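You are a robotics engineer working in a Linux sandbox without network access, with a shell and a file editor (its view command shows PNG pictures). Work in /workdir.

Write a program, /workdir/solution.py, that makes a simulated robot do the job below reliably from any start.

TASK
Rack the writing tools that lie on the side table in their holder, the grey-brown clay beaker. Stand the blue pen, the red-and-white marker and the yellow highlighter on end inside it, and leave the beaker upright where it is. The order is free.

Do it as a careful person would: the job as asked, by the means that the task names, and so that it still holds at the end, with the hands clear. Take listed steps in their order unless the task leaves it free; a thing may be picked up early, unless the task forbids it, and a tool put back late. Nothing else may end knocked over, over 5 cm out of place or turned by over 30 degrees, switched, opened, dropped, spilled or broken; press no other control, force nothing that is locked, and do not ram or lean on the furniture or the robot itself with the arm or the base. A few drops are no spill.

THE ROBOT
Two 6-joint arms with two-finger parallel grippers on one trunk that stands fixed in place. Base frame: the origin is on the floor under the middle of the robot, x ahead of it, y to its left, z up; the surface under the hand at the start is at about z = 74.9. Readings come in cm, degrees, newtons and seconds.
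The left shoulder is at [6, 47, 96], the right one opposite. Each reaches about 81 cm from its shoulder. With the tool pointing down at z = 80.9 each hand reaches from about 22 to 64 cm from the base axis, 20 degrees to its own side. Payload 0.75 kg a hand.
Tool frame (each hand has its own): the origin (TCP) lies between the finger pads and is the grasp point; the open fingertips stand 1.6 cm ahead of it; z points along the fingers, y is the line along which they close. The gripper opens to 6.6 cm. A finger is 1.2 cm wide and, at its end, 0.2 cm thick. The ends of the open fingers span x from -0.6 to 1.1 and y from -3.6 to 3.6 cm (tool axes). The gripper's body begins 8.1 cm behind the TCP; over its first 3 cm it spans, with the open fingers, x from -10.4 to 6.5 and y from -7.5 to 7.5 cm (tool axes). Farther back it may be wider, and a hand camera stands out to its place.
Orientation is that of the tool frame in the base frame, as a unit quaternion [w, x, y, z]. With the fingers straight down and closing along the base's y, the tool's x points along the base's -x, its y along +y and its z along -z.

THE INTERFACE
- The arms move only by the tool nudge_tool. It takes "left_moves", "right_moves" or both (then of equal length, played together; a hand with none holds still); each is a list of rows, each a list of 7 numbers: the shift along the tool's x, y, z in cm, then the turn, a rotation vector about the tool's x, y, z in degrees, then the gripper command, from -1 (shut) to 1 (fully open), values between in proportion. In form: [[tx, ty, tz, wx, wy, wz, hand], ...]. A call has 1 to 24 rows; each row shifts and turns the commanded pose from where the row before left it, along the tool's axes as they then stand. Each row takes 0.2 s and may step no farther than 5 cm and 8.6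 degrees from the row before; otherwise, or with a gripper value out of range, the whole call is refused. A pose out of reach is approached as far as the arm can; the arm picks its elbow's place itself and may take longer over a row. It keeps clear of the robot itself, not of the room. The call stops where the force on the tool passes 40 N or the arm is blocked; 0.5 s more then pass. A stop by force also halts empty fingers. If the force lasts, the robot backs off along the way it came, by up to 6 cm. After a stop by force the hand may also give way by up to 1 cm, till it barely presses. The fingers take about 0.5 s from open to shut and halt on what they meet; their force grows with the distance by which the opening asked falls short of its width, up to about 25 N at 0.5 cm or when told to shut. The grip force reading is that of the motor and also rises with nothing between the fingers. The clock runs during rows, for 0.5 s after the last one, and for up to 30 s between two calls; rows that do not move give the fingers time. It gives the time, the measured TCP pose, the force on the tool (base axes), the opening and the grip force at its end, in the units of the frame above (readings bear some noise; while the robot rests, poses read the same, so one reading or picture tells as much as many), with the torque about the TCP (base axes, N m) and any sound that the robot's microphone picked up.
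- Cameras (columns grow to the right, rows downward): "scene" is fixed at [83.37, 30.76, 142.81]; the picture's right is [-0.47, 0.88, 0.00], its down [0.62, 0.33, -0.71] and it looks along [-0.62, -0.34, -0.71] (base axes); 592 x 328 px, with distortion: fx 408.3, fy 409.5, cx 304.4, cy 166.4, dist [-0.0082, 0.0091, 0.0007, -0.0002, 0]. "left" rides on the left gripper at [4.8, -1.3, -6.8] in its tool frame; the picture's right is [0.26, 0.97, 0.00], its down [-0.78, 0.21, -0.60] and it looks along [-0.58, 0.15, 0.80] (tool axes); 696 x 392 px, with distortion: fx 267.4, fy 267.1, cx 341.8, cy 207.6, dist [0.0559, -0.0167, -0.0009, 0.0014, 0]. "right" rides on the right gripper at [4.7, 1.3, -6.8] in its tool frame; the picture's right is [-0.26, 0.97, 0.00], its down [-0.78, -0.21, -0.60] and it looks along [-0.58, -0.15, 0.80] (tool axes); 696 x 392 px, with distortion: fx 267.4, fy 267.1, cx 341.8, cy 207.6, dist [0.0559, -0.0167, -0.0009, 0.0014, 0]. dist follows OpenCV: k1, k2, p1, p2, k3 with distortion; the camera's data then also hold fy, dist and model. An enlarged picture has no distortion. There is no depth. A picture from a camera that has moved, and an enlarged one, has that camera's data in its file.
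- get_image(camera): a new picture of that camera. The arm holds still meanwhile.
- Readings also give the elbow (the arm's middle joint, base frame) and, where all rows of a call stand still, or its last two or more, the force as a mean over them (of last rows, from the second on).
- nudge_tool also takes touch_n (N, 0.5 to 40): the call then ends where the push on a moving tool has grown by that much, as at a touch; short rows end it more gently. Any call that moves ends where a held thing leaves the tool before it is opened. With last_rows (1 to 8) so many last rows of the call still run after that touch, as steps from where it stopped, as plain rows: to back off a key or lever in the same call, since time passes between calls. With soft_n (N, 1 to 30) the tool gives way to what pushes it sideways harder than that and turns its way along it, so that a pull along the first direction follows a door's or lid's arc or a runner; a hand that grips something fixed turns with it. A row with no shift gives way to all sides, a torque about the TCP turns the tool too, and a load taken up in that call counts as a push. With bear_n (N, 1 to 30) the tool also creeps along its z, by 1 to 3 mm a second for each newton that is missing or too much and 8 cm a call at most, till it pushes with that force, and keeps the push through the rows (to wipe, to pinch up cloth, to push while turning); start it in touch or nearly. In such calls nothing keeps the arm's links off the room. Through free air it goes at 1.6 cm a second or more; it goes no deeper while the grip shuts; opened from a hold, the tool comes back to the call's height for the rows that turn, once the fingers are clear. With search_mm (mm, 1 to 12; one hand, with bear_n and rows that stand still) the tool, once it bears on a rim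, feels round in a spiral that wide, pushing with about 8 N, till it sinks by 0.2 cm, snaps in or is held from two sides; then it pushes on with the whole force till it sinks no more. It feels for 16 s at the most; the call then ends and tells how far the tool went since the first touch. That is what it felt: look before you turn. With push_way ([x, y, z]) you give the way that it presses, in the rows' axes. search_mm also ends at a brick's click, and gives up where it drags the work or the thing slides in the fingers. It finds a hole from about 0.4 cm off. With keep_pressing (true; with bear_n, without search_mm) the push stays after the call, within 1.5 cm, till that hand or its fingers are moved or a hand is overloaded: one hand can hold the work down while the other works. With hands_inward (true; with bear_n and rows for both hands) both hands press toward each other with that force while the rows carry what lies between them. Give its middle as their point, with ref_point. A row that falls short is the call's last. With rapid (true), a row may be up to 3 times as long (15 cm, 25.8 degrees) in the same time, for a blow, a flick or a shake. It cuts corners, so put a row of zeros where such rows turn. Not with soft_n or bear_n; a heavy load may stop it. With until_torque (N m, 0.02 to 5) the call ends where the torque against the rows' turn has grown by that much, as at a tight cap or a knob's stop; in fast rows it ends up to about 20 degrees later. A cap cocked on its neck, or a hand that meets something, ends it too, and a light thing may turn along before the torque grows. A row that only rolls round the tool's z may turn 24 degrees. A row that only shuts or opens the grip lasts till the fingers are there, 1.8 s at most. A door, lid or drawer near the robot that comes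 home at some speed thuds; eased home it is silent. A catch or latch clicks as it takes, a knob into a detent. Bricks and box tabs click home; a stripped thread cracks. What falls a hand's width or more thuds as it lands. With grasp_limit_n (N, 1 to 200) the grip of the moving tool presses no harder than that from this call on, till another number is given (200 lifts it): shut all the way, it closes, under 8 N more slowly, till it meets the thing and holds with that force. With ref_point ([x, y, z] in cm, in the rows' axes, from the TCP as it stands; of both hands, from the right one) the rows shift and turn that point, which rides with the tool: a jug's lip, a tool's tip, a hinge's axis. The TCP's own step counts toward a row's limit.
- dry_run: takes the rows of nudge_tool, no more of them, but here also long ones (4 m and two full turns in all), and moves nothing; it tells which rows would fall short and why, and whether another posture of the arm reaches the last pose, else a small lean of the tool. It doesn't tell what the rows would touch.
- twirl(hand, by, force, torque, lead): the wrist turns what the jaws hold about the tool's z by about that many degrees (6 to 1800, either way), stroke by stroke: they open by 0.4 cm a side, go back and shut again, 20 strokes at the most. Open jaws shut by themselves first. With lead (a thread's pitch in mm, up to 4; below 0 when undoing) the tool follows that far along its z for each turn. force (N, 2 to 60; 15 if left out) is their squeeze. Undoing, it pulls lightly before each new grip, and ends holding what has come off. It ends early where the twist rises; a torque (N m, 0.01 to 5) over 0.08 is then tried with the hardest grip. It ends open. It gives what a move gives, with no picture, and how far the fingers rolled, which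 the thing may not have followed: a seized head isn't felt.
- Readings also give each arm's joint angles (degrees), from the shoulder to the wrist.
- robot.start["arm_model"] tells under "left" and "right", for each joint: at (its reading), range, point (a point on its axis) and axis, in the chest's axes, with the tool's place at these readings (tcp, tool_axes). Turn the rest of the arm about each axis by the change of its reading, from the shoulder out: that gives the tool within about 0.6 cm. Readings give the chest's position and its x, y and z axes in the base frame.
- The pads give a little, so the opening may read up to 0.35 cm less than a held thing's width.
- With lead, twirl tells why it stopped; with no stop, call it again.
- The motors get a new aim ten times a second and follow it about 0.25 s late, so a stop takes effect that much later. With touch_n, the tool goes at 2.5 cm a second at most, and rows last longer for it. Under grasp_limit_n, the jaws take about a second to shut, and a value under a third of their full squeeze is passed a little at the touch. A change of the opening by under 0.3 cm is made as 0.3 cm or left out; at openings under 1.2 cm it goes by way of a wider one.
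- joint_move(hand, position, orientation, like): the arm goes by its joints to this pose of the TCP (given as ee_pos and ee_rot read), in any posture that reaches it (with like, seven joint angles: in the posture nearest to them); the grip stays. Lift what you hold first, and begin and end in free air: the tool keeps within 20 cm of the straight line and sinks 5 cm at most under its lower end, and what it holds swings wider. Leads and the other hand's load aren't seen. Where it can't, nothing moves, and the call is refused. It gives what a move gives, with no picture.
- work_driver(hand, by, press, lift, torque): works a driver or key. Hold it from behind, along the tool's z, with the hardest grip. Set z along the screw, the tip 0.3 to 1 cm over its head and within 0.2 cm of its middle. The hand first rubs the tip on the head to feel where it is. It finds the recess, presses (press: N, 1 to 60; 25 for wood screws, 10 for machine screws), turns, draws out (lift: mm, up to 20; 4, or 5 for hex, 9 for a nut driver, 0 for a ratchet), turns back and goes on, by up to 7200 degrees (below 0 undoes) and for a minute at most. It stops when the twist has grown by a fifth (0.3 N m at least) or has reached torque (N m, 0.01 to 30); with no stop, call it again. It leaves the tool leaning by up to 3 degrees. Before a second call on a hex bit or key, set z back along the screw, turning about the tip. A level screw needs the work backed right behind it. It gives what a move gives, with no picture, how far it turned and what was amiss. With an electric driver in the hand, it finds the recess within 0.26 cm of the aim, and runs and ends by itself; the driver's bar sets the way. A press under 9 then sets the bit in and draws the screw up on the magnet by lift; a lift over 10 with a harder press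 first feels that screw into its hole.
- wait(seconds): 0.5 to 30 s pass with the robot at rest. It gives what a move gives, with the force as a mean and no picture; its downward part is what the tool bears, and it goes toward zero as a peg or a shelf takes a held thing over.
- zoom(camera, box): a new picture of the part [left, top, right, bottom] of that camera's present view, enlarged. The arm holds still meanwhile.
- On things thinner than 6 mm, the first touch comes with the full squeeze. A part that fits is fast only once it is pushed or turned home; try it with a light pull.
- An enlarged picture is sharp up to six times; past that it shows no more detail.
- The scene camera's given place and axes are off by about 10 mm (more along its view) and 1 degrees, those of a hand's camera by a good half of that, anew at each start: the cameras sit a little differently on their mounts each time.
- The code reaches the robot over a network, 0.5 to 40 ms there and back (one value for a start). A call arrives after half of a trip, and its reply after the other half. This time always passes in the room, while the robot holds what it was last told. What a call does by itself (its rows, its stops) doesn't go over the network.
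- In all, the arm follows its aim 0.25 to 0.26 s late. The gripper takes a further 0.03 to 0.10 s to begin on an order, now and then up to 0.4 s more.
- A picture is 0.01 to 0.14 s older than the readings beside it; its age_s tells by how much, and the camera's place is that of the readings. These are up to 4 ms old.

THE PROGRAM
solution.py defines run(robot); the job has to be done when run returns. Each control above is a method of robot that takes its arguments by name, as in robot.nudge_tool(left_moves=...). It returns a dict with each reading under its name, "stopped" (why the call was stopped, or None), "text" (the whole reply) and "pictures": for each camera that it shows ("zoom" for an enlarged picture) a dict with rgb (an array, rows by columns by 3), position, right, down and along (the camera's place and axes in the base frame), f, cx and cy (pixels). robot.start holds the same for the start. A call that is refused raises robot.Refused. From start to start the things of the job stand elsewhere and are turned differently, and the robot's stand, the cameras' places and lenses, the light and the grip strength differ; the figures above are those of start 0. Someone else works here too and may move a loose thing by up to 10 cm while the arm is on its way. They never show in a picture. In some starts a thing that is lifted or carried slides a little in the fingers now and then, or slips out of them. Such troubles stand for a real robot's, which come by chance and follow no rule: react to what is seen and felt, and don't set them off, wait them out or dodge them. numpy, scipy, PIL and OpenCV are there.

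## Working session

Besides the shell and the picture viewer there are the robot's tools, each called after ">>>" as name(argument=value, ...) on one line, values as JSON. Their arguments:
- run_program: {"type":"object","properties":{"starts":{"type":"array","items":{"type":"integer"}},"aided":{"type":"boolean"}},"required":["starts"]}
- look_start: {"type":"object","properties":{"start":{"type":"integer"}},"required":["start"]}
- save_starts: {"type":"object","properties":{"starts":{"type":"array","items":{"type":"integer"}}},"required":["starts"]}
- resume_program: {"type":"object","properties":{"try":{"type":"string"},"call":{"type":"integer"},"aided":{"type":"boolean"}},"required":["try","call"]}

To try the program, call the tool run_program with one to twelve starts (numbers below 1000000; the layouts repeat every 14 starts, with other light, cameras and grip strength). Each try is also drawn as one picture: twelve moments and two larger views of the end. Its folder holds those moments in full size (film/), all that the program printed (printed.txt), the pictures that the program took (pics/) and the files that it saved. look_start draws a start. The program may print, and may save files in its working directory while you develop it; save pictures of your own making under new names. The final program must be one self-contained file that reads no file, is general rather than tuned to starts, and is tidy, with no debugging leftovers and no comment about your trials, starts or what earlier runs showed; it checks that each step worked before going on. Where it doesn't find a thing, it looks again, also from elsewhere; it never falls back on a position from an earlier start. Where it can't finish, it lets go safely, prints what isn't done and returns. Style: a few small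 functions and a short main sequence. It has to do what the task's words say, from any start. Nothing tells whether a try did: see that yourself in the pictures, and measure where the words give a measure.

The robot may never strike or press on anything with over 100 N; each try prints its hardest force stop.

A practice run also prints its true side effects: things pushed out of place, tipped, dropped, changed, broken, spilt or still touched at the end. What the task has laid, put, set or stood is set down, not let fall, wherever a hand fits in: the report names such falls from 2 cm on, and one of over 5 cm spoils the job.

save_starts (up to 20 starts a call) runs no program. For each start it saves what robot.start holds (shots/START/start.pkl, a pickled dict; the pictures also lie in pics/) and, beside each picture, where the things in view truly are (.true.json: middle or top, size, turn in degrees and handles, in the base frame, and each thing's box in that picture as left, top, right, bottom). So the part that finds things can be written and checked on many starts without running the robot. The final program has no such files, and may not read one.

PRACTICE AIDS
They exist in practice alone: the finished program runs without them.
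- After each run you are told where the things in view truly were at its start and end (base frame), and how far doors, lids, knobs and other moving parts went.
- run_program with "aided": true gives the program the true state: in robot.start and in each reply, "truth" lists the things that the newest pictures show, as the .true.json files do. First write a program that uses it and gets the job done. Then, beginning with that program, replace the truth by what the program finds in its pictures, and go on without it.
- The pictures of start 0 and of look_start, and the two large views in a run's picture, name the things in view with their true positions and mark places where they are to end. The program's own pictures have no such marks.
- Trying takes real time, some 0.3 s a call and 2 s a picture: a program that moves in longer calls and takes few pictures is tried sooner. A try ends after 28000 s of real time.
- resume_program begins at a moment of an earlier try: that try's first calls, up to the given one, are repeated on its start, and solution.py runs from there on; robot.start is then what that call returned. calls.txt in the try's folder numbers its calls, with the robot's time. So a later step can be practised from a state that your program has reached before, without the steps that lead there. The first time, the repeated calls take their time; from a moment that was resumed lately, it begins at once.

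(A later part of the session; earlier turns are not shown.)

```bash
cd /workdir && cat > lg.sh <<'EOF'
#!/bin/bash
# lg.sh run from to [v]
if [ -n "$4" ]; then F="ZZZZ"; else F="beaker[01] |locate|  move|notice|travel|stops so far"; fi
awk -v a=$2 -v b=$3 '$1>=a && $1<=b' runs/$1/out.txt | grep -v -E "$F" | cut -c1-210
EOF
chmod +x lg.sh; ./lg.sh 008_start0 0 250 | head -90
```

```text
    8   beaker [54.1,8.9,74.9] [scene,left,right] [[-0.6,-1.0,1.0],[0.3,0.9,0.2],[0.3,0.1,-0.2]]
    8 == pick highlighter left order 1 lean 27.00 roll -8 True
   23   #12 fingers None [left] score 0.43 off [-0.1,-0.1,0.0]
   23   #13 hover highlighter [left] score 0.99 shift [[-0.4,-0.6,0.0],[-0.5,0.2,0.0]] TRUE-err [-0.5,0.6,0.0]
   25   #16 hover highlighter [left] score 0.75 off [0.3,0.4,-4.8] TRUE-err [-0.1,0.9,0.0]
   27   #17 hover highlighter [left] score 0.66 off [0.1,0.3,-2.5] TRUE-err [0.0,1.1,0.0]
   31   touch [0.1,-0.2,0.0] sink 0.15
   35  rack highlighter [[-2.5,-1.4,12.7],[-0.4,-0.2,0.7]] gate [-0.4,-0.2,9.5] above [59.7,44.1,62.8,-77.1,76.7,102.1]
   38 !! TEXT stopped in row 1 (left hand): the held thing left the tool; the commanded pose is now the measured one
   38 !! Setback: the highlighter slipped out.
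   46   beaker [53.6,8.4,74.9] [scene,left,right] [[-0.4,-0.1,1.1],[0.0,0.3,0.8],[0.4,-0.3,0.0]]
   46   #26 racked highlighter [scene,left,right] support [-0.14,-0.07,-0.01] rel [[1.3,3.1,12.3],[-1.9,0.1,0.9]] TRUE-err [14.7,-6.1,5.8] REL-err [15.3,-6.3,5.8] foot 74.50
   46 == pick highlighter left order -1 lean 9.00 roll 0 True
   61   #33 fingers None [left] score 0.42 off [-0.2,-0.1,-0.1]
   61   #34 hover highlighter [left] score 0.83 shift [[0.7,-0.7,0.0],[0.6,-0.3,0.0]] TRUE-err [-0.1,-0.3,0.0]
   63   #37 hover highlighter [left] score 0.69 off [0.0,0.2,-4.7] TRUE-err [-0.1,-0.3,0.0]
   65   #38 hover highlighter [left] score 0.69 off [0.2,0.1,-2.5] TRUE-err [0.1,-0.3,0.0]
   70   touch [-0.1,-0.2,0.0] sink 0.00
   74  rack highlighter [[-2.5,1.4,12.7],[-0.4,0.2,0.7]] gate [-0.4,0.2,9.5] above [59.7,42.6,76.3,-94.2,79.0,127.6]
   78 !! TEXT heard: thud
   78 !! TEXT stopped in row 12 (left hand): the held thing left the tool; the commanded pose is now the measured one
   78 !! Setback: the highlighter slipped out.
   87   beaker [53.6,8.3,74.9] [scene,left,right] [[-0.2,-0.5,0.9],[-0.3,0.6,0.6],[0.5,-0.1,0.0]]
   87   #47 racked highlighter [scene,left,right] support [-0.14,-0.07,-0.01] rel [[1.1,3.1,12.4],[-1.9,0.2,0.9]] TRUE-err [-49.9,2.7,80.7] REL-err [-49.3,2.6,80.7] foot -0.30
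   87 == pick marker right order -1 lean 27.00 roll 0 True
  105   #56 fingers None [right] score 0.43 off [0.0,0.0,0.0]
  105   #57 hover marker [right] score 0.79 shift [[1.3,0.2,0.0],[1.4,0.3,0.0]] TRUE-err [0.6,0.4,0.0]
  107   #60 hover marker [right] score 0.59 off [0.2,0.1,-3.8] TRUE-err [0.3,0.3,0.0]
  109   #61 hover marker [right] score 0.57 off [0.0,-0.1,-1.8] TRUE-err [0.3,0.2,0.0]
  112   touch [0.0,0.0,-0.3] sink 0.00
  116  rack marker [[-3.0,0.0,14.0],[-0.5,0.0,0.7]] gate [-0.5,0.0,9.5] above [42.7,43.6,56.5,60.3,33.7,-81.8]
  130   beaker [53.6,8.3,74.9] [scene,left] [[-0.2,-0.5,1.0],[-0.3,0.6,0.9]]
  130   #70 air marker [scene,left] support [0.53,0.60] shift [[-0.4,0.1,0.0],[-0.2,0.1,0.0]] TRUE-err [-0.5,0.4,0.1]
  132   beaker [53.6,8.3,74.9] [scene,left] [[0.6,-0.7,1.0],[-1.0,0.4,0.7]]
  132   #77 air marker [scene,left] support [0.62,0.71] shift [[0.0,0.1,0.2],[0.1,0.2,0.2]] TRUE-err [-0.5,0.4,0.2]
  132   off gate [-0.2,0.2,0.4] 1.20
  134   beaker [53.6,8.3,74.9] [scene,left] [[0.9,-1.5,1.9],[-1.1,0.6,0.7]]
  134   #84 air marker [scene,left] support [0.64,0.68] shift [[0.0,0.0,-0.1],[-0.1,0.2,-0.1]] TRUE-err [-0.5,0.5,0.2]
  141   bottom [[0.0,0.1,0.3],[-0.1,0.2,0.2]]
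  141   #85 release marker [] rel [[-3.0,0.1,14.2],[-0.6,0.2,0.9]] TRUE-err [-0.6,0.4,0.0] REL-err [0.0,0.5,0.0] foot 75.70
  152   beaker [54.3,8.5,74.9] [scene,left,right] [[0.0,-0.9,1.0],[0.2,0.0,1.7],[-0.1,0.9,-0.2]]
  152   #92 racked highlighter [scene,left,right] support [-0.13,-0.07,-0.01] rel [[1.2,3.2,12.2],[-1.8,-0.3,0.9]] TRUE-err [-49.2,2.7,80.6] REL-err [-49.2,2.5,80.6] foot -0.30
  152   #96 racked marker [scene,left,right] support [0.11,0.53,0.57] rel [[-1.8,0.1,0.9],[3.7,0.4,13.3]] TRUE-err [-0.1,0.4,0.0] REL-err [-0.1,0.1,0.0] foot 75.30
  152 == pick pen right order -1 lean 27.00 roll 0 True
  166   #101 fingers None [right] score 0.37 off [-0.2,0.2,-0.1]
  166   #102 hover pen [right] score 0.84 shift [[-0.1,0.4,0.0],[0.0,-0.2,0.0]] TRUE-err [0.3,0.4,0.0]
  168   #105 hover pen [right] score 0.73 off [-0.2,0.2,-4.2] TRUE-err [0.0,0.4,0.0]
  170   #106 hover pen [right] score 0.56 off [-0.3,0.1,-2.0] TRUE-err [-0.5,0.3,0.0]
  173   touch [0.1,-0.1,-0.2] sink 0.00
  177  rack pen [[0.0,-2.9,14.9],[0.0,-1.9,0.7]] gate [0.0,-1.9,9.5] above [56.3,43.3,48.5,-51.4,40.7,64.1]
  188   beaker [54.3,8.5,74.9] [scene,left] [[0.0,-0.9,0.9],[0.4,-0.2,1.5]]
  188   #115 air pen [scene,left] support [0.42,0.66] shift [[0.2,-0.5,-0.8],[0.6,-0.1,-0.8]] TRUE-err [0.0,0.5,-0.4]
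  191   beaker [54.3,8.5,74.9] [scene,left] [[0.2,-0.4,0.9],[0.5,-0.2,1.5]]
  191   #122 air pen [scene,left] support [0.42,0.65] shift [[0.1,-0.1,0.2],[0.1,-0.2,0.1]] TRUE-err [0.0,0.4,-0.1]
  191   off gate [0.0,-0.2,4.1] 0.68
  195   beaker [54.3,8.5,74.9] [scene,left] [[0.8,0.0,1.4],[0.3,-0.1,1.5]]
  195   #129 air pen [scene,left] support [0.51,0.65] shift [[0.0,0.2,0.1],[0.0,0.0,0.1]] TRUE-err [0.1,0.5,-0.4]
  202   bottom [[-0.1,0.0,-0.5],[-0.2,-0.2,-0.6]]
  202   #130 release pen [] rel [[-0.1,-2.9,14.3],[-0.2,-2.1,0.1]] TRUE-err [0.0,0.4,-0.5] REL-err [-0.1,0.0,-0.5] foot 75.50
  216   beaker [54.4,7.3,74.9] [scene,left,right] [[1.2,0.0,0.6],[0.0,1.6,0.8],[-1.3,-1.6,-0.6]]
  216   #137 racked highlighter [scene,left,right] support [-0.14,-0.07,-0.01] rel [[1.1,3.2,12.3],[-1.9,-0.1,0.9]] TRUE-err [-49.1,1.6,80.7] REL-err [-49.4,2.3,80.7] foot -0.30
  216   #141 racked marker [scene,left,right] support [0.10,0.57,0.64] rel [[-1.7,0.1,0.9],[3.5,1.0,13.3]] TRUE-err [0.2,-0.6,0.1] REL-err [-0.1,0.1,0.1] foot 75.20
  216   #142 racked pen [scene,left,right] support [-0.05,-0.01,0.33] rel [[-0.6,-1.4,0.9],[3.5,-0.6,14.5]] TRUE-err [-0.1,-0.9,0.4] REL-err [-0.4,-0.2,0.4] foot 75.40
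  229   beaker [54.5,8.7,74.9] [scene,left,right] [[1.3,-1.0,0.6],[0.0,0.4,0.5],[-1.2,0.6,0.8]]
  229   #155 racked highlighter [scene,left,right] support [-0.10,-0.08,-0.02] rel [[0.7,3.2,12.4],[-1.9,0.0,0.9]] TRUE-err [-49.2,3.1,80.7] REL-err [-49.6,2.3,80.7] foot -0.30
  229   #159 racked marker [scene,left,right] support [0.11,0.55,0.59] rel [[-1.8,0.2,0.9],[3.6,0.8,13.3]] TRUE-err [0.4,0.9,0.1] REL-err [-0.1,0.1,0.1] foot 75.20
  229   #160 racked pen [scene,left,right] support [-0.04,0.30,0.36] rel [[-1.3,-1.8,0.9],[4.5,0.0,13.8]] TRUE-err [0.3,0.6,0.0] REL-err [-0.2,-0.1,0.0] foot 75.40
  244   beaker [54.5,6.9,74.9] [scene,left,right] [[1.5,0.5,0.5],[-0.7,1.2,1.0],[-0.8,-1.7,-1.7]]
  244   #170 racked highlighter [scene,left,right] support [-0.13,-0.07,-0.01] rel [[1.1,3.3,12.2],[-1.8,-0.4,0.9]] TRUE-err [-48.9,1.0,80.6] REL-err [-49.4,2.2,80.6] foot -0.30
  244   #174 racked marker [scene,left,right] support [0.08,0.55,0.63] rel [[-1.8,0.3,0.9],[3.6,1.0,13.3]] TRUE-err [0.4,-0.9,0.1] REL-err [-0.1,0.3,0.1] foot 75.20
  244   #175 racked pen [scene,left,right] support [-0.03,-0.03,0.28] rel [[-0.6,-1.6,0.9],[4.0,0.2,14.2]] TRUE-err [0.4,-1.0,0.2] REL-err [-0.1,0.1,0.2] foot 75.40
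```

View /workdir/runs/008_start0/film.png

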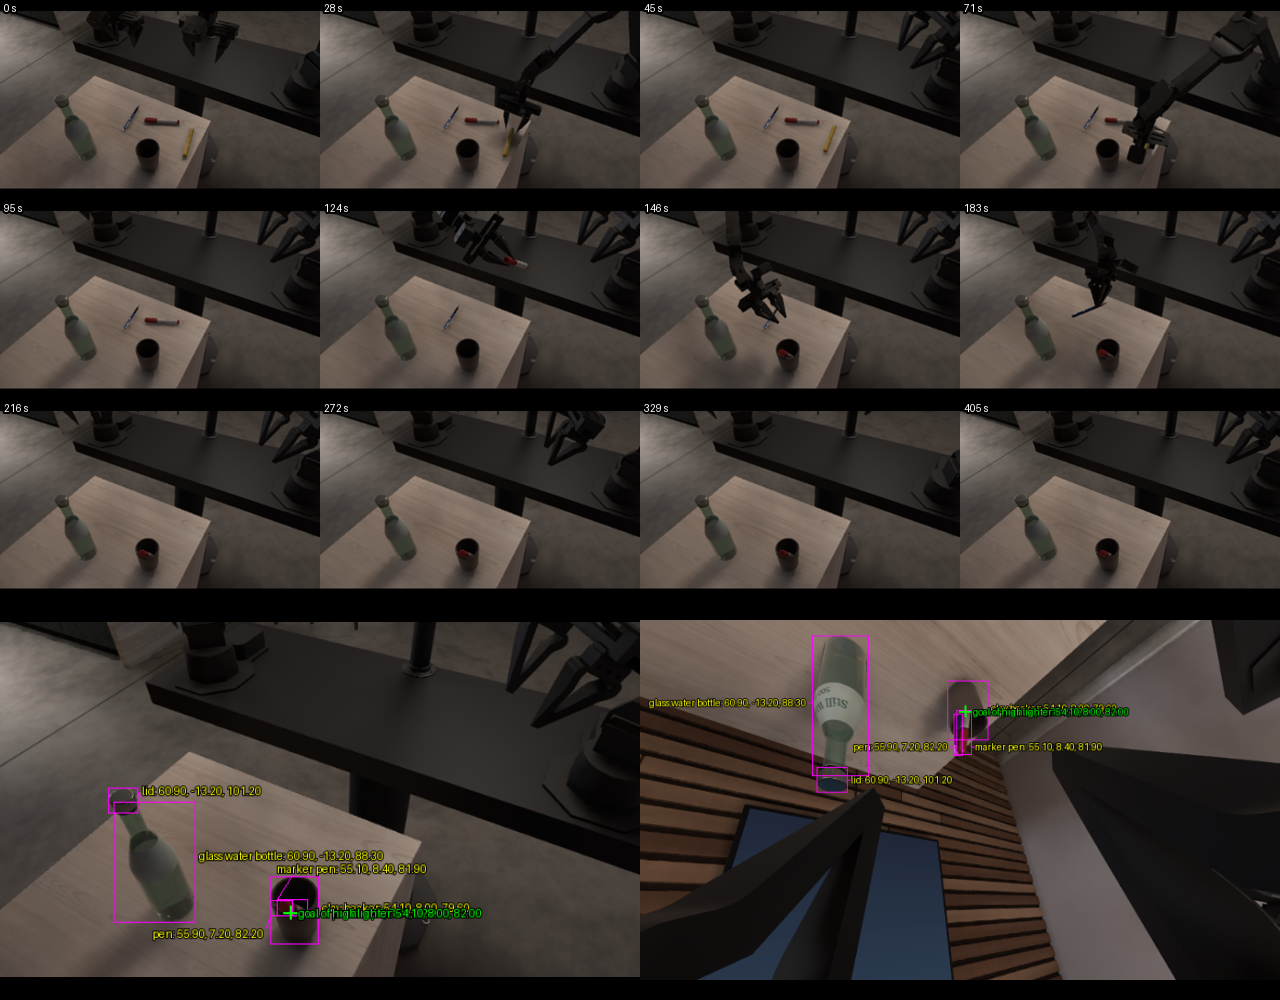

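```bash
cd /workdir && ./lg.sh 008_start2 60 330 | grep -v -E "fingers|  beaker " | head -70; echo ======; ./lg.sh 008_start4 0 330 | grep -E "air|!!|==|rack |hover marker|lay"
```

```text
   68   #48 racked highlighter [scene,left,right] support [0.25,0.55,0.58] rel [[1.0,2.7,12.9],[-0.1,0.6,0.9]] TRUE-err [-0.3,-0.9,0.1] REL-err [-0.1,-0.1,0.1] foot 75.50
   68 == pick marker right order -1 lean 27.00 roll 0 True
   86   #55 hover marker [right] score 0.74 shift [[0.0,0.2,0.0],[-0.1,0.2,0.0]] TRUE-err [0.0,-0.6,0.0]
   88   #58 hover marker [right] score 0.55 off [0.1,0.1,-4.7] TRUE-err [0.1,-0.4,0.0]
   90   #59 hover marker [right] score 0.55 off [0.3,0.2,-2.2] TRUE-err [0.2,-0.3,0.0]
   94   touch [-0.1,0.0,-0.2] sink 0.00
   97  rack marker [[0.0,-2.7,14.1],[0.0,-1.2,0.7]] gate [0.0,-1.2,9.5] above [62.3,39.1,56.6,-62.2,60.0,87.5]
  109   #68 air marker [scene,left] support [0.11,0.53] shift [[-0.6,0.1,0.1],[-0.4,-0.3,0.0]] TRUE-err [0.1,-0.9,-0.1]
  109 !! Setback: the marker is not seen in the hand.
  116  rack marker [[0.0,-2.7,14.1],[0.0,-1.2,0.7]] gate [0.0,-1.2,9.5] above [62.3,39.1,56.6,-62.2,60.0,87.5]
  122   #77 air marker [scene,left] support [0.15,0.46] shift [[-0.6,0.1,-0.1],[-0.5,-0.1,-0.2]] TRUE-err [0.0,-0.8,-0.1]
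  125   #84 air marker [scene,left] support [0.01,0.55] shift [[0.0,0.1,0.1],[0.0,0.1,0.1]] TRUE-err [0.1,-0.7,0.0]
  125 !! Setback: the marker is not seen in the hand.
  132  rack marker [[0.0,-2.7,14.1],[0.0,-1.2,0.7]] gate [0.0,-1.2,9.5] above [62.0,40.2,54.6,-62.3,60.4,86.2]
  138   #93 air marker [scene,left] support [0.08,0.55] shift [[0.0,0.1,0.2],[0.1,-0.2,0.1]] TRUE-err [0.1,-0.9,-0.1]
  138 !! Setback: the marker is not seen in the hand.
  146  rack marker [[0.0,-2.7,14.1],[0.0,-1.2,0.7]] gate [0.0,-1.2,9.5] above [62.0,40.2,54.6,-62.3,60.4,86.2]
  152   #102 air marker [scene,left] support [0.11,0.56] shift [[0.1,0.0,0.1],[0.1,-0.2,0.1]] TRUE-err [0.1,-0.9,-0.1]
  152 !! Setback: the marker is not seen in the hand.
  159  lay down [[51.3,-7.2,75.8],[61.1,2.1,75.8]] 16
  186   #109 racked highlighter [scene,left,right] support [0.24,0.51,0.57] rel [[1.1,3.0,12.7],[-0.3,0.1,0.9]] TRUE-err [-0.6,-0.8,0.0] REL-err [-0.2,-0.1,0.0] foot 75.50
  186   #110 racked marker [scene,left,right] support [-0.16,-0.02,0.09] rel [[-3.1,-2.2,13.2],[1.0,1.5,0.9]] TRUE-err [-8.7,5.4,6.2] REL-err [-8.3,6.1,6.2] foot 74.60
  186 == pick marker right order -1 lean 27.00 roll 16 True
  204   #117 hover marker [right] score 0.21 shift [[0.8,-0.4,0.0],[0.5,-0.1,0.0]] TRUE-err [0.2,-0.9,0.0]
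  204 !! Setback: things have changed around the marker.
  216   #124 racked highlighter [scene,left,right] support [0.26,0.55,0.58] rel [[1.0,2.8,12.8],[-0.3,0.3,0.9]] TRUE-err [-0.2,-1.0,0.0] REL-err [-0.2,-0.1,0.0] foot 75.50
  216   #125 racked marker [scene,left,right] support [-0.14,-0.03,0.06] rel [[-2.9,-2.0,13.4],[0.9,1.5,0.9]] TRUE-err [-8.2,5.3,6.2] REL-err [-8.2,6.2,6.2] foot 74.60
  216 == pick marker right order -1 lean 27.00 roll 16 True
  233   #132 hover marker [right] score 0.24 shift [[1.3,-1.5,0.0],[-0.5,0.8,0.0]] TRUE-err [0.4,-1.1,0.0]
  233 !! Setback: things have changed around the marker.
  246   #139 racked highlighter [scene,left,right] support [0.21,0.51,0.60] rel [[1.0,2.8,12.9],[-0.1,0.8,0.9]] TRUE-err [-0.7,-0.9,0.1] REL-err [-0.1,0.1,0.1] foot 75.50
  246   #140 racked marker [scene,left,right] support [-0.16,-0.03,0.07] rel [[-3.3,-2.1,13.2],[1.4,1.2,0.9]] TRUE-err [-8.7,4.9,6.1] REL-err [-8.1,5.9,6.1] foot 74.60
  246 == pick pen right order -1 lean 27.00 roll 0 True
  261   #147 hover pen [right] score 0.80 shift [[0.2,0.3,0.0],[0.4,0.4,0.0]] TRUE-err [-0.1,0.3,0.0]
  264   #150 hover pen [right] score 0.66 off [0.0,0.0,-4.5] TRUE-err [0.1,0.3,0.0]
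  265   #151 hover pen [right] score 0.57 off [0.1,0.0,-2.5] TRUE-err [0.2,0.2,0.0]
  269   touch [0.0,0.1,0.0] sink 0.00
  272  rack pen [[0.0,-3.2,14.8],[0.0,-1.5,0.7]] gate [0.0,-1.5,9.5] above [62.7,36.4,61.1,-63.2,59.1,90.3]
  284   #160 air pen [scene,left] support [0.46,0.62] shift [[-1.3,0.0,-0.1],[-1.1,-0.4,-0.2]] TRUE-err [-0.4,-0.9,-0.6]
  287   #167 air pen [scene,left] support [0.31,0.55] shift [[0.0,-0.1,0.0],[0.0,0.0,0.0]] TRUE-err [-0.5,-1.0,-0.5]
  287   off gate [0.2,0.2,4.6] 0.07
  291   #174 air pen [scene,left] support [0.15,0.63] shift [[0.0,-0.2,0.1],[0.2,-0.4,0.0]] TRUE-err [-0.3,-1.3,-0.2]
  298   bottom [[0.0,-0.1,-0.3],[0.0,-0.2,-0.3]]
  298   #175 release pen [] rel [[0.0,-3.3,14.5],[0.0,-1.6,0.4]] TRUE-err [-0.2,-1.3,-0.2] REL-err [0.4,-0.3,-0.2] foot 75.50
  315   #182 racked highlighter [scene,left,right] support [0.32,0.51,0.59] rel [[1.0,3.0,12.6],[-0.1,-0.3,0.9]] TRUE-err [-0.2,-1.5,-0.1] REL-err [-0.2,-0.4,-0.1] foot 75.50
  315   #183 racked marker [scene,left,right] support [-0.11,-0.02,0.07] rel [[-2.9,-2.1,13.4],[0.7,1.6,0.9]] TRUE-err [-8.3,5.0,6.2] REL-err [-8.3,6.1,6.2] foot 74.60
  315   #185 racked pen [scene,left,right] support [-0.13,0.04,0.47] rel [[-0.4,-2.1,0.9],[-1.0,-2.8,15.1]] TRUE-err [-0.3,-1.1,0.3] REL-err [-0.3,0.1,0.3] foot 75.50
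  315 == pick pen right order -1 lean 18.00 roll -16 True
  329   #193 hover pen [right] score 0 shift None
  329 !! Setback: things have changed around the pen.
======
    8 == pick highlighter left order 1 lean 27.00 roll 0 True
   34  rack highlighter [[-1.4,2.5,12.7],[-0.2,0.4,0.7]] gate [-0.2,0.4,9.5] above [33.7,45.4,60.4,86.4,25.3,-93.7]
   45   #28 air highlighter [scene,right] support [0.88,0.89] shift [[0.0,-0.6,-0.1],[-0.3,-0.8,-0.1]] TRUE-err [-0.2,-1.0,-0.1]
   48   #35 air highlighter [scene,right] support [0.85,0.92] shift [[-0.1,-0.4,0.2],[-0.1,-0.3,0.2]] TRUE-err [-0.1,-1.4,0.2]
   50   #42 air highlighter [scene,right] support [0.85,0.90] shift [[-0.1,0.0,0.0],[0.0,0.0,0.0]] TRUE-err [-0.3,-1.5,0.1]
   69 == pick marker left order 1 lean 1.00 roll 0 True
   85   #59 hover marker [left] score 0.16 shift [[0.6,2.8,0.0],[0.5,2.4,0.0]] TRUE-err [-0.2,1.0,0.0]
   85 !! Setback: things have changed around the marker.
   94 == pick marker left order -1 lean 1.00 roll 8 True
  106   #75 hover marker [left] score 0.49 shift [[2.3,1.7,0.0],[2.2,1.4,0.0]] TRUE-err [0.2,0.4,0.0]
  108   #78 hover marker [left] score 0.50 off [-0.2,0.0,-4.9] TRUE-err [0.0,0.4,0.0]
  110   #79 hover marker [left] score 0.51 off [-0.2,0.1,-2.6] TRUE-err [-0.1,0.4,0.0]
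  119  rack marker [[-1.2,2.2,14.2],[-0.8,1.3,0.7]] gate [-0.8,1.3,9.5] above [34.4,43.8,69.4,133.0,36.1,-137.7]
  132   #88 air marker [scene,right] support [0.45,0.59] shift [[-1.7,-1.0,-0.1],[-1.1,-0.6,-0.1]] TRUE-err [-1.4,-0.8,0.1]
  135   #95 air marker [scene,right] support [0.59,0.67] shift [[-0.1,-0.3,0.3],[-0.2,-0.2,0.3]] TRUE-err [-1.6,-1.1,0.2]
  139   #102 air marker [scene,right] support [0.56,0.62] shift [[0.0,0.2,-0.2],[0.6,-0.3,-0.2]] TRUE-err [-1.3,-1.1,-0.1]
  161 == pick pen right order -1 lean 27.00 roll 0 True
  184  rack pen [[-3.1,0.6,14.7],[-1.7,-1.0,0.7]] gate [-1.9,-0.7,9.5] above [51.8,38.9,58.9,-66.4,45.9,71.2]
  193   #132 air pen [scene,left] support [0.12,0.69] shift [[-2.9,-0.6,1.0],[-2.3,1.0,0.8]] TRUE-err [-1.8,0.0,0.7]
  193 !! Setback: the pen is not seen in the hand.
  197  rack pen [[-3.1,0.6,14.7],[-1.7,-1.0,0.7]] gate [-1.9,-0.7,9.5] above [51.8,38.9,58.9,-66.4,45.9,71.2]
  200   #141 air pen [scene,left] support [0.13,0.69] shift [[-3.0,-0.4,1.3],[-2.4,1.2,1.1]] TRUE-err [-1.8,0.2,1.0]
  200 !! Setback: the pen is not seen in the hand.
  204  rack pen [[-3.1,0.6,14.7],[-1.7,-1.0,0.7]] gate [-1.9,-0.7,9.5] above [51.8,38.9,58.9,-66.4,45.9,71.2]
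  207   #150 air pen [scene,left] support [0.12,0.72] shift [[-2.7,-0.9,0.7],[-2.0,0.6,0.6]] TRUE-err [-1.4,-0.3,0.4]
  207 !! Setback: the pen is not seen in the hand.
  211  rack pen [[-3.1,0.6,14.7],[-1.7,-1.0,0.7]] gate [-1.9,-0.7,9.5] above [51.8,38.9,58.9,-66.4,45.9,71.2]
  214   #159 air pen [scene,left] support [0.12,0.70] shift [[-2.8,-0.9,0.5],[-2.2,0.6,0.3]] TRUE-err [-1.6,-0.3,0.3]
  214 !! Setback: the pen is not seen in the hand.
  218  lay down [[40.7,-19.1,75.4],[41.8,-4.9,75.4]] 0
  245 == pick pen right order -1 lean 27.00 roll 0 True
  276  rack pen [[-3.1,0.6,14.7],[-1.7,-1.0,0.7]] gate [-1.9,-0.7,9.5] above [51.5,39.6,57.5,-65.7,45.9,70.1]
  286   #189 air pen [scene,left] support [0.19,0.67] shift [[-1.4,-0.8,-0.5],[-1.5,-0.3,-0.6]] TRUE-err [-0.8,-0.8,0.1]
  288   #196 air pen [scene,left] support [0.16,0.63] shift [[0.0,-0.3,-0.1],[-0.1,-0.4,-0.1]] TRUE-err [-0.9,-1.0,0.1]
  292   #203 air pen [scene,left] support [0.28,0.69] shift [[-0.1,-0.2,-0.1],[0.3,-0.6,-0.1]] TRUE-err [-0.8,-1.3,0.1]
  313 !! The pen, the marker and the highlighter stand in the beaker.
```

```bash
cd /workdir && ./lg.sh 008_start3 0 330 | grep -E "air|!!|==|rack |lay|bottom|release|racked"; echo =====;  ./lg.sh 008_start5 0 330 | grep -E "air|!!|==|rack |lay|bottom|release|racked"
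```

```text
    9 == pick highlighter left order -1 lean 9.00 roll -8 True
   34  rack highlighter [[2.5,1.4,12.7],[0.4,0.2,0.7]] gate [0.4,0.2,9.5] above [5.6,38.6,84.1,85.5,93.9,-114.4]
   45   #27 air highlighter [scene,right] support [0.80,0.94] shift [[-0.6,4.2,0.7],[-0.2,4.0,0.6]] TRUE-err [-1.4,2.9,0.1]
   48   #34 air highlighter [scene,right] support [0.77,0.85] shift [[0.0,-0.5,0.2],[-0.1,-0.3,0.2]] TRUE-err [-1.6,2.5,0.4]
   50   #41 air highlighter [scene,right] support [0.78,0.86] shift [[-0.1,0.0,-0.1],[-0.3,-0.6,0.0]] TRUE-err [-1.7,2.1,0.5]
   57   bottom [[0.3,0.3,0.9],[0.4,0.1,0.9]]
   57   #42 release highlighter [] rel [[2.8,1.7,13.6],[0.8,0.3,1.6]] TRUE-err [-1.7,2.1,0.7] REL-err [-0.1,0.1,0.9] foot 75.60
   59 !! TRUE moved clay beaker [49.70,18.40,79.60] 0
   69   #49 racked highlighter [scene,left,right] support [0.26,0.27,0.49] rel [[0.2,0.4,0.9],[-3.2,0.1,12.6]] TRUE-err [-1.0,-0.2,0.1] REL-err [0.0,-0.1,0.1] foot 75.40
   69 == pick marker left order 1 lean 27.00 roll 8 True
   85 !! Setback: a pose is out of reach.
   96   #66 racked highlighter [scene,left,right] support [0.21,0.26,0.48] rel [[0.1,0.5,0.9],[-3.2,0.1,12.6]] TRUE-err [-1.1,0.2,0.1] REL-err [-0.1,-0.1,0.1] foot 75.40
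   96 == pick marker left order 1 lean 27.00 roll 8 True
  112 !! Setback: a pose is out of reach.
  122   #83 racked highlighter [scene,left,right] support [0.23,0.28,0.42] rel [[0.1,0.8,0.9],[-3.2,0.2,12.6]] TRUE-err [-1.2,0.2,0.1] REL-err [-0.1,0.1,0.1] foot 75.40
  122 == pick marker left order 1 lean 27.00 roll 8 True
  138 !! Setback: a pose is out of reach.
  149   #100 racked highlighter [scene,left,right] support [0.10,0.29,0.50] rel [[-0.1,0.8,0.9],[-3.1,-0.1,12.7]] TRUE-err [-0.9,0.6,0.1] REL-err [-0.1,-0.1,0.1] foot 75.40
  149 == pick pen right order 1 lean 27.00 roll 8 True
  178  rack pen [[-2.0,-2.6,14.7],[0.0,-1.5,0.7]] gate [0.0,-1.5,9.5] above [50.1,45.6,49.0,55.7,30.2,-69.3]
  199   #121 air pen [scene,left] support [0.49,0.77] shift [[-1.6,1.6,-0.3],[-1.6,0.8,-0.3]] TRUE-err [-0.8,0.8,0.6]
  202   #128 air pen [scene,left] support [0.46,0.79] shift [[0.1,-0.1,-0.1],[0.0,-0.1,-0.1]] TRUE-err [-0.8,0.6,0.6]
  206   #135 air pen [scene,left] support [0.22,0.65] shift [[-0.3,0.1,0.1],[-0.3,0.1,0.0]] TRUE-err [-0.9,0.7,0.8]
  214   bottom [[0.0,0.1,0.5],[0.0,0.3,0.6]]
  214   #136 release pen [] rel [[-2.1,-2.6,15.2],[0.0,-1.2,1.3]] TRUE-err [-0.8,0.8,0.5] REL-err [0.0,0.2,0.5] foot 75.50
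  229   #143 racked highlighter [scene,left,right] support [0.07,0.38,0.43] rel [[0.1,0.2,0.9],[-0.3,3.0,12.7]] TRUE-err [-1.1,0.5,0.1] REL-err [-0.1,-0.1,0.1] foot 75.40
  229   #145 racked pen [scene,left,right] support [0.09,0.40,0.40] rel [[2.4,3.8,14.0],[0.2,-1.2,0.9]] TRUE-err [-0.7,1.3,0.5] REL-err [0.2,0.7,0.5] foot 75.20
  229 == pick marker left order 1 lean 27.00 roll 8 True
  245 !! Setback: a pose is out of reach.
  255   #160 racked highlighter [scene,left,right] support [0.09,0.40,0.42] rel [[0.3,-0.2,0.9],[-0.5,3.3,12.6]] TRUE-err [-0.5,0.2,0.0] REL-err [-0.1,-0.2,0.0] foot 75.40
  255   #162 racked pen [scene,left,right] support [0.07,0.40,0.43] rel [[2.2,4.0,13.7],[0.4,-1.8,0.9]] TRUE-err [-0.2,0.9,0.4] REL-err [0.2,0.5,0.4] foot 75.20
  255 == pick marker left order 1 lean 27.00 roll 16 True
  283  rack marker [[-2.5,0.2,14.1],[-1.5,-0.4,0.7]] gate [-1.5,-0.4,9.5] above [55.9,32.1,67.7,-61.7,97.5,110.4]
  301   #181 air marker [scene,right] support [0.38,0.49] shift [[-2.2,-0.2,-1.6],[-1.2,-0.3,-1.5]] TRUE-err [-0.9,0.1,0.3]
  304   #188 air marker [scene,right] support [0.38,0.59] shift [[0.8,0.4,-0.1],[0.2,-0.1,-0.1]] TRUE-err [-0.5,0.3,0.2]
  308   #195 air marker [scene,right] support [0.23,0.65] shift [[-0.3,0.5,-0.5],[-0.3,0.0,-0.5]] TRUE-err [-0.5,0.5,-0.1]
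  315   bottom [[0.0,0.2,0.0],[0.1,0.1,0.0]]
  315   #196 release marker [] rel [[-2.6,0.4,14.1],[-1.4,-0.3,0.7]] TRUE-err [-0.3,0.4,0.0] REL-err [0.1,0.0,0.0] foot 75.50
  330   #203 racked highlighter [scene,left,right] support [0.05,0.28,0.36] rel [[-0.4,1.0,0.9],[0.2,2.6,13.0]] TRUE-err [-0.7,1.4,0.2] REL-err [-0.1,0.1,0.2] foot 75.40
  330   #204 racked marker [scene,left,right] support [0.27,0.30,0.30] rel [[-1.7,-0.5,14.4],[-1.5,-0.4,0.9]] TRUE-err [-0.5,1.3,0.2] REL-err [0.1,0.0,0.2] foot 75.60
  330   #205 racked pen [scene,left,right] support [0.08,0.27,0.46] rel [[2.6,3.7,13.9],[0.0,-1.6,0.9]] TRUE-err [-0.4,1.7,0.5] REL-err [0.2,0.4,0.5] foot 75.20
  330 !! The pen, the marker and the highlighter stand in the beaker.
=====
    8 == pick highlighter left order 1 lean 27.00 roll 0 True
   36 !! TEXT stopped in row 3 (left hand): the held thing left the tool; the commanded pose is now the measured one
   36 !! Setback: the highlighter slipped out.
   37 !! TEXT stopped in row 1 (left hand): the held thing left the tool; the commanded pose is now the measured one
   37 !! Setback: stopped in row 1 (left hand): the held thing left the tool; the commanded pose is now the measured one.
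   44   #24 racked highlighter [scene,left,right] support [-0.12,-0.06,-0.02] rel [[-0.5,3.2,12.5],[-1.8,-0.3,0.9]] TRUE-err [4.4,-16.5,5.9] REL-err [5.7,-16.9,5.9] foot 74.60
   44 == pick highlighter left order 1 lean 27.00 roll 0 True
   69  rack highlighter [[-2.5,1.4,12.7],[-0.4,0.2,0.7]] gate [-0.4,0.2,9.5] above [56.1,41.5,67.6,-89.7,33.6,102.6]
   87   #45 air highlighter [scene,right] support [0.37,0.90] shift [[-4.9,-3.0,-0.2],[-3.2,-1.5,0.1]] TRUE-err [-1.6,0.1,0.3]
   90   #52 air highlighter [scene,right] support [0.37,0.88] shift [[0.4,0.5,-0.3],[-0.1,0.2,-0.4]] TRUE-err [-1.3,0.4,0.1]
   92   #59 air highlighter [scene,right] support [0.46,0.87] shift [[-0.1,-0.3,-0.3],[-0.2,0.0,-0.3]] TRUE-err [-1.3,0.2,0.0]
   98   bottom [[-0.1,0.1,0.6],[0.1,0.0,0.6]]
   98   #60 release highlighter [] rel [[-2.6,1.5,13.3],[-0.3,0.2,1.3]] TRUE-err [-1.1,0.0,0.5] REL-err [0.2,-0.3,0.5] foot 75.50
  100 !! TRUE moved clay beaker [58.00,-5.90,79.60] 0
  114   #67 racked highlighter [scene,left,right] support [0.26,0.52,0.55] rel [[0.7,-3.0,12.5],[-0.8,0.6,0.9]] TRUE-err [-1.0,-0.1,0.1] REL-err [-0.1,0.1,0.1] foot 75.40
  114 == pick marker left order 1 lean 27.00 roll 0 True
  144  rack marker [[-0.7,3.0,13.8],[1.5,0.4,0.7]] gate [1.0,0.9,9.5] above [55.6,43.7,57.2,-79.2,40.4,98.4]
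  157   #88 air marker [scene,right] support [0.41,0.73] shift [[-3.6,-2.8,0.4],[-2.4,-1.4,0.5]] TRUE-err [-0.9,0.2,0.3]
  160   #95 air marker [scene,right] support [0.27,0.70] shift [[-0.1,-0.4,-0.3],[-0.6,0.0,-0.5]] TRUE-err [-1.0,0.1,0.2]
  163   #102 air marker [scene,right] support [0.46,0.63] shift [[-0.2,-0.1,-0.6],[-0.4,0.0,-0.7]] TRUE-err [-1.0,0.0,0.1]
  170   bottom [[0.0,-0.2,0.5],[0.2,-0.2,0.6]]
  170   #103 release marker [] rel [[-0.7,2.9,14.3],[1.7,0.2,1.3]] TRUE-err [-0.7,-0.1,0.4] REL-err [0.3,0.0,0.4] foot 75.40
  188   #110 racked highlighter [scene,left,right] support [0.12,0.35,0.36] rel [[1.7,-2.7,12.3],[-1.4,0.4,0.9]] TRUE-err [-0.8,0.7,0.0] REL-err [-0.1,0.2,0.0] foot 75.50
  188   #111 racked marker [scene,left,right] support [-0.02,0.20,0.23] rel [[-2.6,2.7,13.5],[1.1,-0.5,0.9]] TRUE-err [-1.0,0.1,0.1] REL-err [-0.3,-0.4,0.1] foot 75.40
  188 == pick pen right order -1 lean 27.00 roll 0 True
  211  rack pen [[-2.5,-1.5,14.9],[-1.7,-1.0,0.7]] gate [-1.7,-1.0,9.5] above [53.6,30.4,72.3,-69.8,50.9,89.5]
  225   #131 air pen [scene,left] support [0.18,0.61] shift [[0.0,-0.9,1.3],[0.3,-0.2,1.3]] TRUE-err [-0.4,0.6,1.3]
  228   #138 air pen [scene,left] support [0.36,0.53] shift [[0.1,0.2,-1.2],[0.7,-0.3,-1.2]] TRUE-err [-0.2,0.5,0.1]
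  230   #145 air pen [scene,left] support [0.48,0.59] shift [[0.0,0.0,0.0],[-0.1,0.0,0.0]] TRUE-err [-0.4,0.4,-0.1]
  236   bottom [[0.2,0.2,-0.3],[0.3,-0.1,-0.3]]
  236   #146 release pen [] rel [[-2.3,-1.3,14.6],[-1.4,-1.0,0.4]] TRUE-err [-0.4,0.5,-0.2] REL-err [0.3,0.0,-0.2] foot 75.50
  251   #153 racked highlighter [scene,left,right] support [0.30,0.37,0.40] rel [[2.0,-2.6,12.5],[-0.5,0.3,0.9]] TRUE-err [-1.0,1.8,0.1] REL-err [-0.1,-0.1,0.1] foot 75.40
  251   #154 racked marker [scene,left,right] support [-0.03,0.14,0.22] rel [[0.1,2.6,14.1],[1.5,0.1,0.9]] TRUE-err [-1.3,1.4,0.1] REL-err [-0.4,-0.5,0.1] foot 75.40
  251   #155 racked pen [scene,left,right] support [-0.08,0.16,0.39] rel [[-1.5,0.1,0.9],[1.3,0.4,14.8]] TRUE-err [-1.2,1.8,0.6] REL-err [-0.2,-0.1,0.6] foot 75.40
  251 !! The pen, the marker and the highlighter stand in the beaker.
```

```bash
cd /workdir && python3 show.py 6 310 008_start2:68,84,174,185 008_start4:132,196 008_start0:142 008_start5:131,154 008_start3:41 && cp pics/a.png pics/b.png && FULL=1 python3 show.py 3 620 008_start2:117,132 008_start4:59,75 008_start3:56 008_start2:108; ./lg.sh 008_start3 80 86 v; ./lg.sh 008_start5 92 103 v;  ./lg.sh 008_start3 54 62 v
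```

```text
   83    move left [39.7,7.6,87.3] err [0.2,0.0,0.7] F 5.40 w 0.00 q [53,24,99,-19,32,-161]
   84    move left [39.7,7.6,87.2] err [0.2,-0.1,0.6] F 6.20 w 0.00 q [53,24,99,-19,32,-161]
   85    move left [39.7,7.6,87.2] err [0.2,-0.1,0.6] F 6.40 w 4.00 q [53,24,99,-19,32,-161]
   85   #56 fingers None [left] score 0.42 off [-0.4,0.3,-0.2]
   85   #57 hover marker [left] score 0.60 shift [[2.3,2.3,0.0],[1.1,1.3,0.0]] TRUE-err [1.0,1.7,0.0]
   85   #58 notice beaker [scene] score 0.88 TRUE-err [-0.5,0.9,0.1]
   85   #59 notice bottle [scene] score 0.18 TRUE-err [-7.2,10.1,0.1]
   85 !! Setback: a pose is out of reach.
   92    move left [53.4,-3.5,94.6] err [0.4,-0.1,0.5] F 4.00 w 1.47 q [49,45,68,-98,23,117]
   92   #53 notice beaker [scene] score 0.94 TRUE-err [-1.0,-0.1,0.1]
   92   #54 notice bottle [scene] score 0.69 TRUE-err [-1.9,-1.9,0.1]
   92   #55 beaker0 beaker [scene] score 0.93 TRUE-err [-0.9,-0.2,0.1]
   92   #56 beaker1 beaker [scene] score 0.89 TRUE-err [-1.1,-0.3,-0.7]
   92   #57 beaker0 beaker [right] score 0.90 TRUE-err [1.6,-0.6,0.1]
   92   #58 beaker1 beaker [right] score 0.84 TRUE-err [1.2,-1.3,1.0]
   92   beaker [56.4,-5.2,74.9] [scene,right] [[-1.9,-0.5,-0.2],[1.7,-1.7,0.7]]
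   92   #59 air highlighter [scene,right] support [0.46,0.87] shift [[-0.1,-0.3,-0.3],[-0.2,0.0,-0.3]] TRUE-err [-1.3,0.2,0.0]
   94    move left [53.2,-3.9,93.4] err [0.2,-0.2,0.5] F 4.80 w 1.47 q [49,46,69,-105,23,124]
   94    move left [53.1,-3.8,92.4] err [-0.1,-0.4,0.5] F 5.10 w 1.47 q [49,47,70,-108,24,128]
   95    move left [53.3,-3.7,91.5] err [0.0,-0.4,0.5] F 4.80 w 1.47 q [49,48,70,-110,24,130]
   96    move left [53.3,-3.7,90.5] err [0.0,-0.4,0.5] F 4.20 w 1.47 q [49,49,70,-112,24,132]
   96    move left [53.3,-3.7,89.5] err [0.0,-0.4,0.5] F 5.20 w 1.47 q [49,50,70,-115,25,135]
   97    move left [53.3,-3.6,88.6] err [0.1,-0.4,0.6] F 4.40 w 1.47 q [49,51,70,-117,25,138]
   98    move left [53.3,-3.5,87.8] err [0.0,-0.4,0.7] F 5.00 w 1.47 q [49,52,70,-119,26,140]
   98    move left [53.3,-3.5,87.3] err [0.1,-0.4,1.2] F 11.60 w 1.47 q [49,52,70,-121,26,142]
   98   bottom [[-0.1,0.1,0.6],[0.1,0.0,0.6]]
   98   #60 release highlighter [] rel [[-2.6,1.5,13.3],[-0.3,0.2,1.3]] TRUE-err [-1.1,0.0,0.5] REL-err [0.2,-0.3,0.5] foot 75.50
   99    move left [53.3,-3.4,87.3] err [0.1,-0.3,0.2] F 4.00 w 1.47 q [49,52,70,-120,26,140]
  100    move left [53.4,-3.4,87.2] err [0.1,-0.3,0.1] F 1.60 w 2.87 q [49,52,70,-119,26,140]
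  100 !! TRUE moved clay beaker [58.00,-5.90,79.60] 0
  102    move left [50.0,-1.4,87.4] err [0.2,0.1,-2.4] F -9.90 w 2.87 q [50,46,82,-122,28,144]
  103    move left [49.9,-1.1,92.8] err [0.1,0.4,-3.0] F -7.90 w 2.87 q [50,39,83,-110,26,130]
  103   travel left spread 0.00 steps 40 [5.5,8.8]
   54    move left [50.4,22.2,88.8] err [-0.1,-0.2,0.2] F 5.50 w 1.57 q [10,53,80,90,91,-126]
   54    move left [50.4,22.2,88.0] err [-0.1,-0.3,0.2] F 6.80 w 1.57 q [10,54,80,90,91,-127]
   55    move left [50.4,22.4,87.1] err [-0.1,-0.3,0.2] F 6.90 w 1.57 q [10,56,79,90,92,-128]
   56    move left [50.5,22.5,86.2] err [-0.1,-0.4,0.2] F 7.50 w 1.57 q [9,57,79,90,92,-128]
   56    move left [50.5,22.6,85.7] err [-0.1,-0.3,0.6] F 11.00 w 1.57 q [9,58,78,90,92,-129]
   57    move left [50.8,22.9,85.7] err [0.3,-0.1,1.5] F 16.20 w 1.57 q [9,59,77,90,92,-129]
   57   bottom [[0.3,0.3,0.9],[0.4,0.1,0.9]]
   57   #42 release highlighter [] rel [[2.8,1.7,13.6],[0.8,0.3,1.6]] TRUE-err [-1.7,2.1,0.7] REL-err [-0.1,0.1,0.9] foot 75.60
   58    move left [50.8,22.9,85.6] err [0.2,-0.1,0.2] F 0.20 w 1.57 q [9,59,77,90,92,-129]
   59    move left [50.8,22.9,85.6] err [0.2,-0.1,0.2] F -1.10 w 2.81 q [9,59,78,90,92,-129]
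   59 !! TRUE moved clay beaker [49.70,18.40,79.60] 0
   60    move left [50.9,26.6,85.5] err [-0.4,-0.4,-1.4] F -8.10 w 2.87 q [5,58,78,87,95,-128]
   61    move left [51.3,26.7,91.3] err [-0.1,-0.2,-1.6] F -9.10 w 2.87 q [4,51,80,87,96,-122]
   62    move left [51.4,26.8,101.0] err [0.1,-0.1,-1.9] F -7.10 w 2.87 q [4,40,80,88,96,-110]
   62   travel left spread 0.00 steps 18 [8.8,8.8]
```

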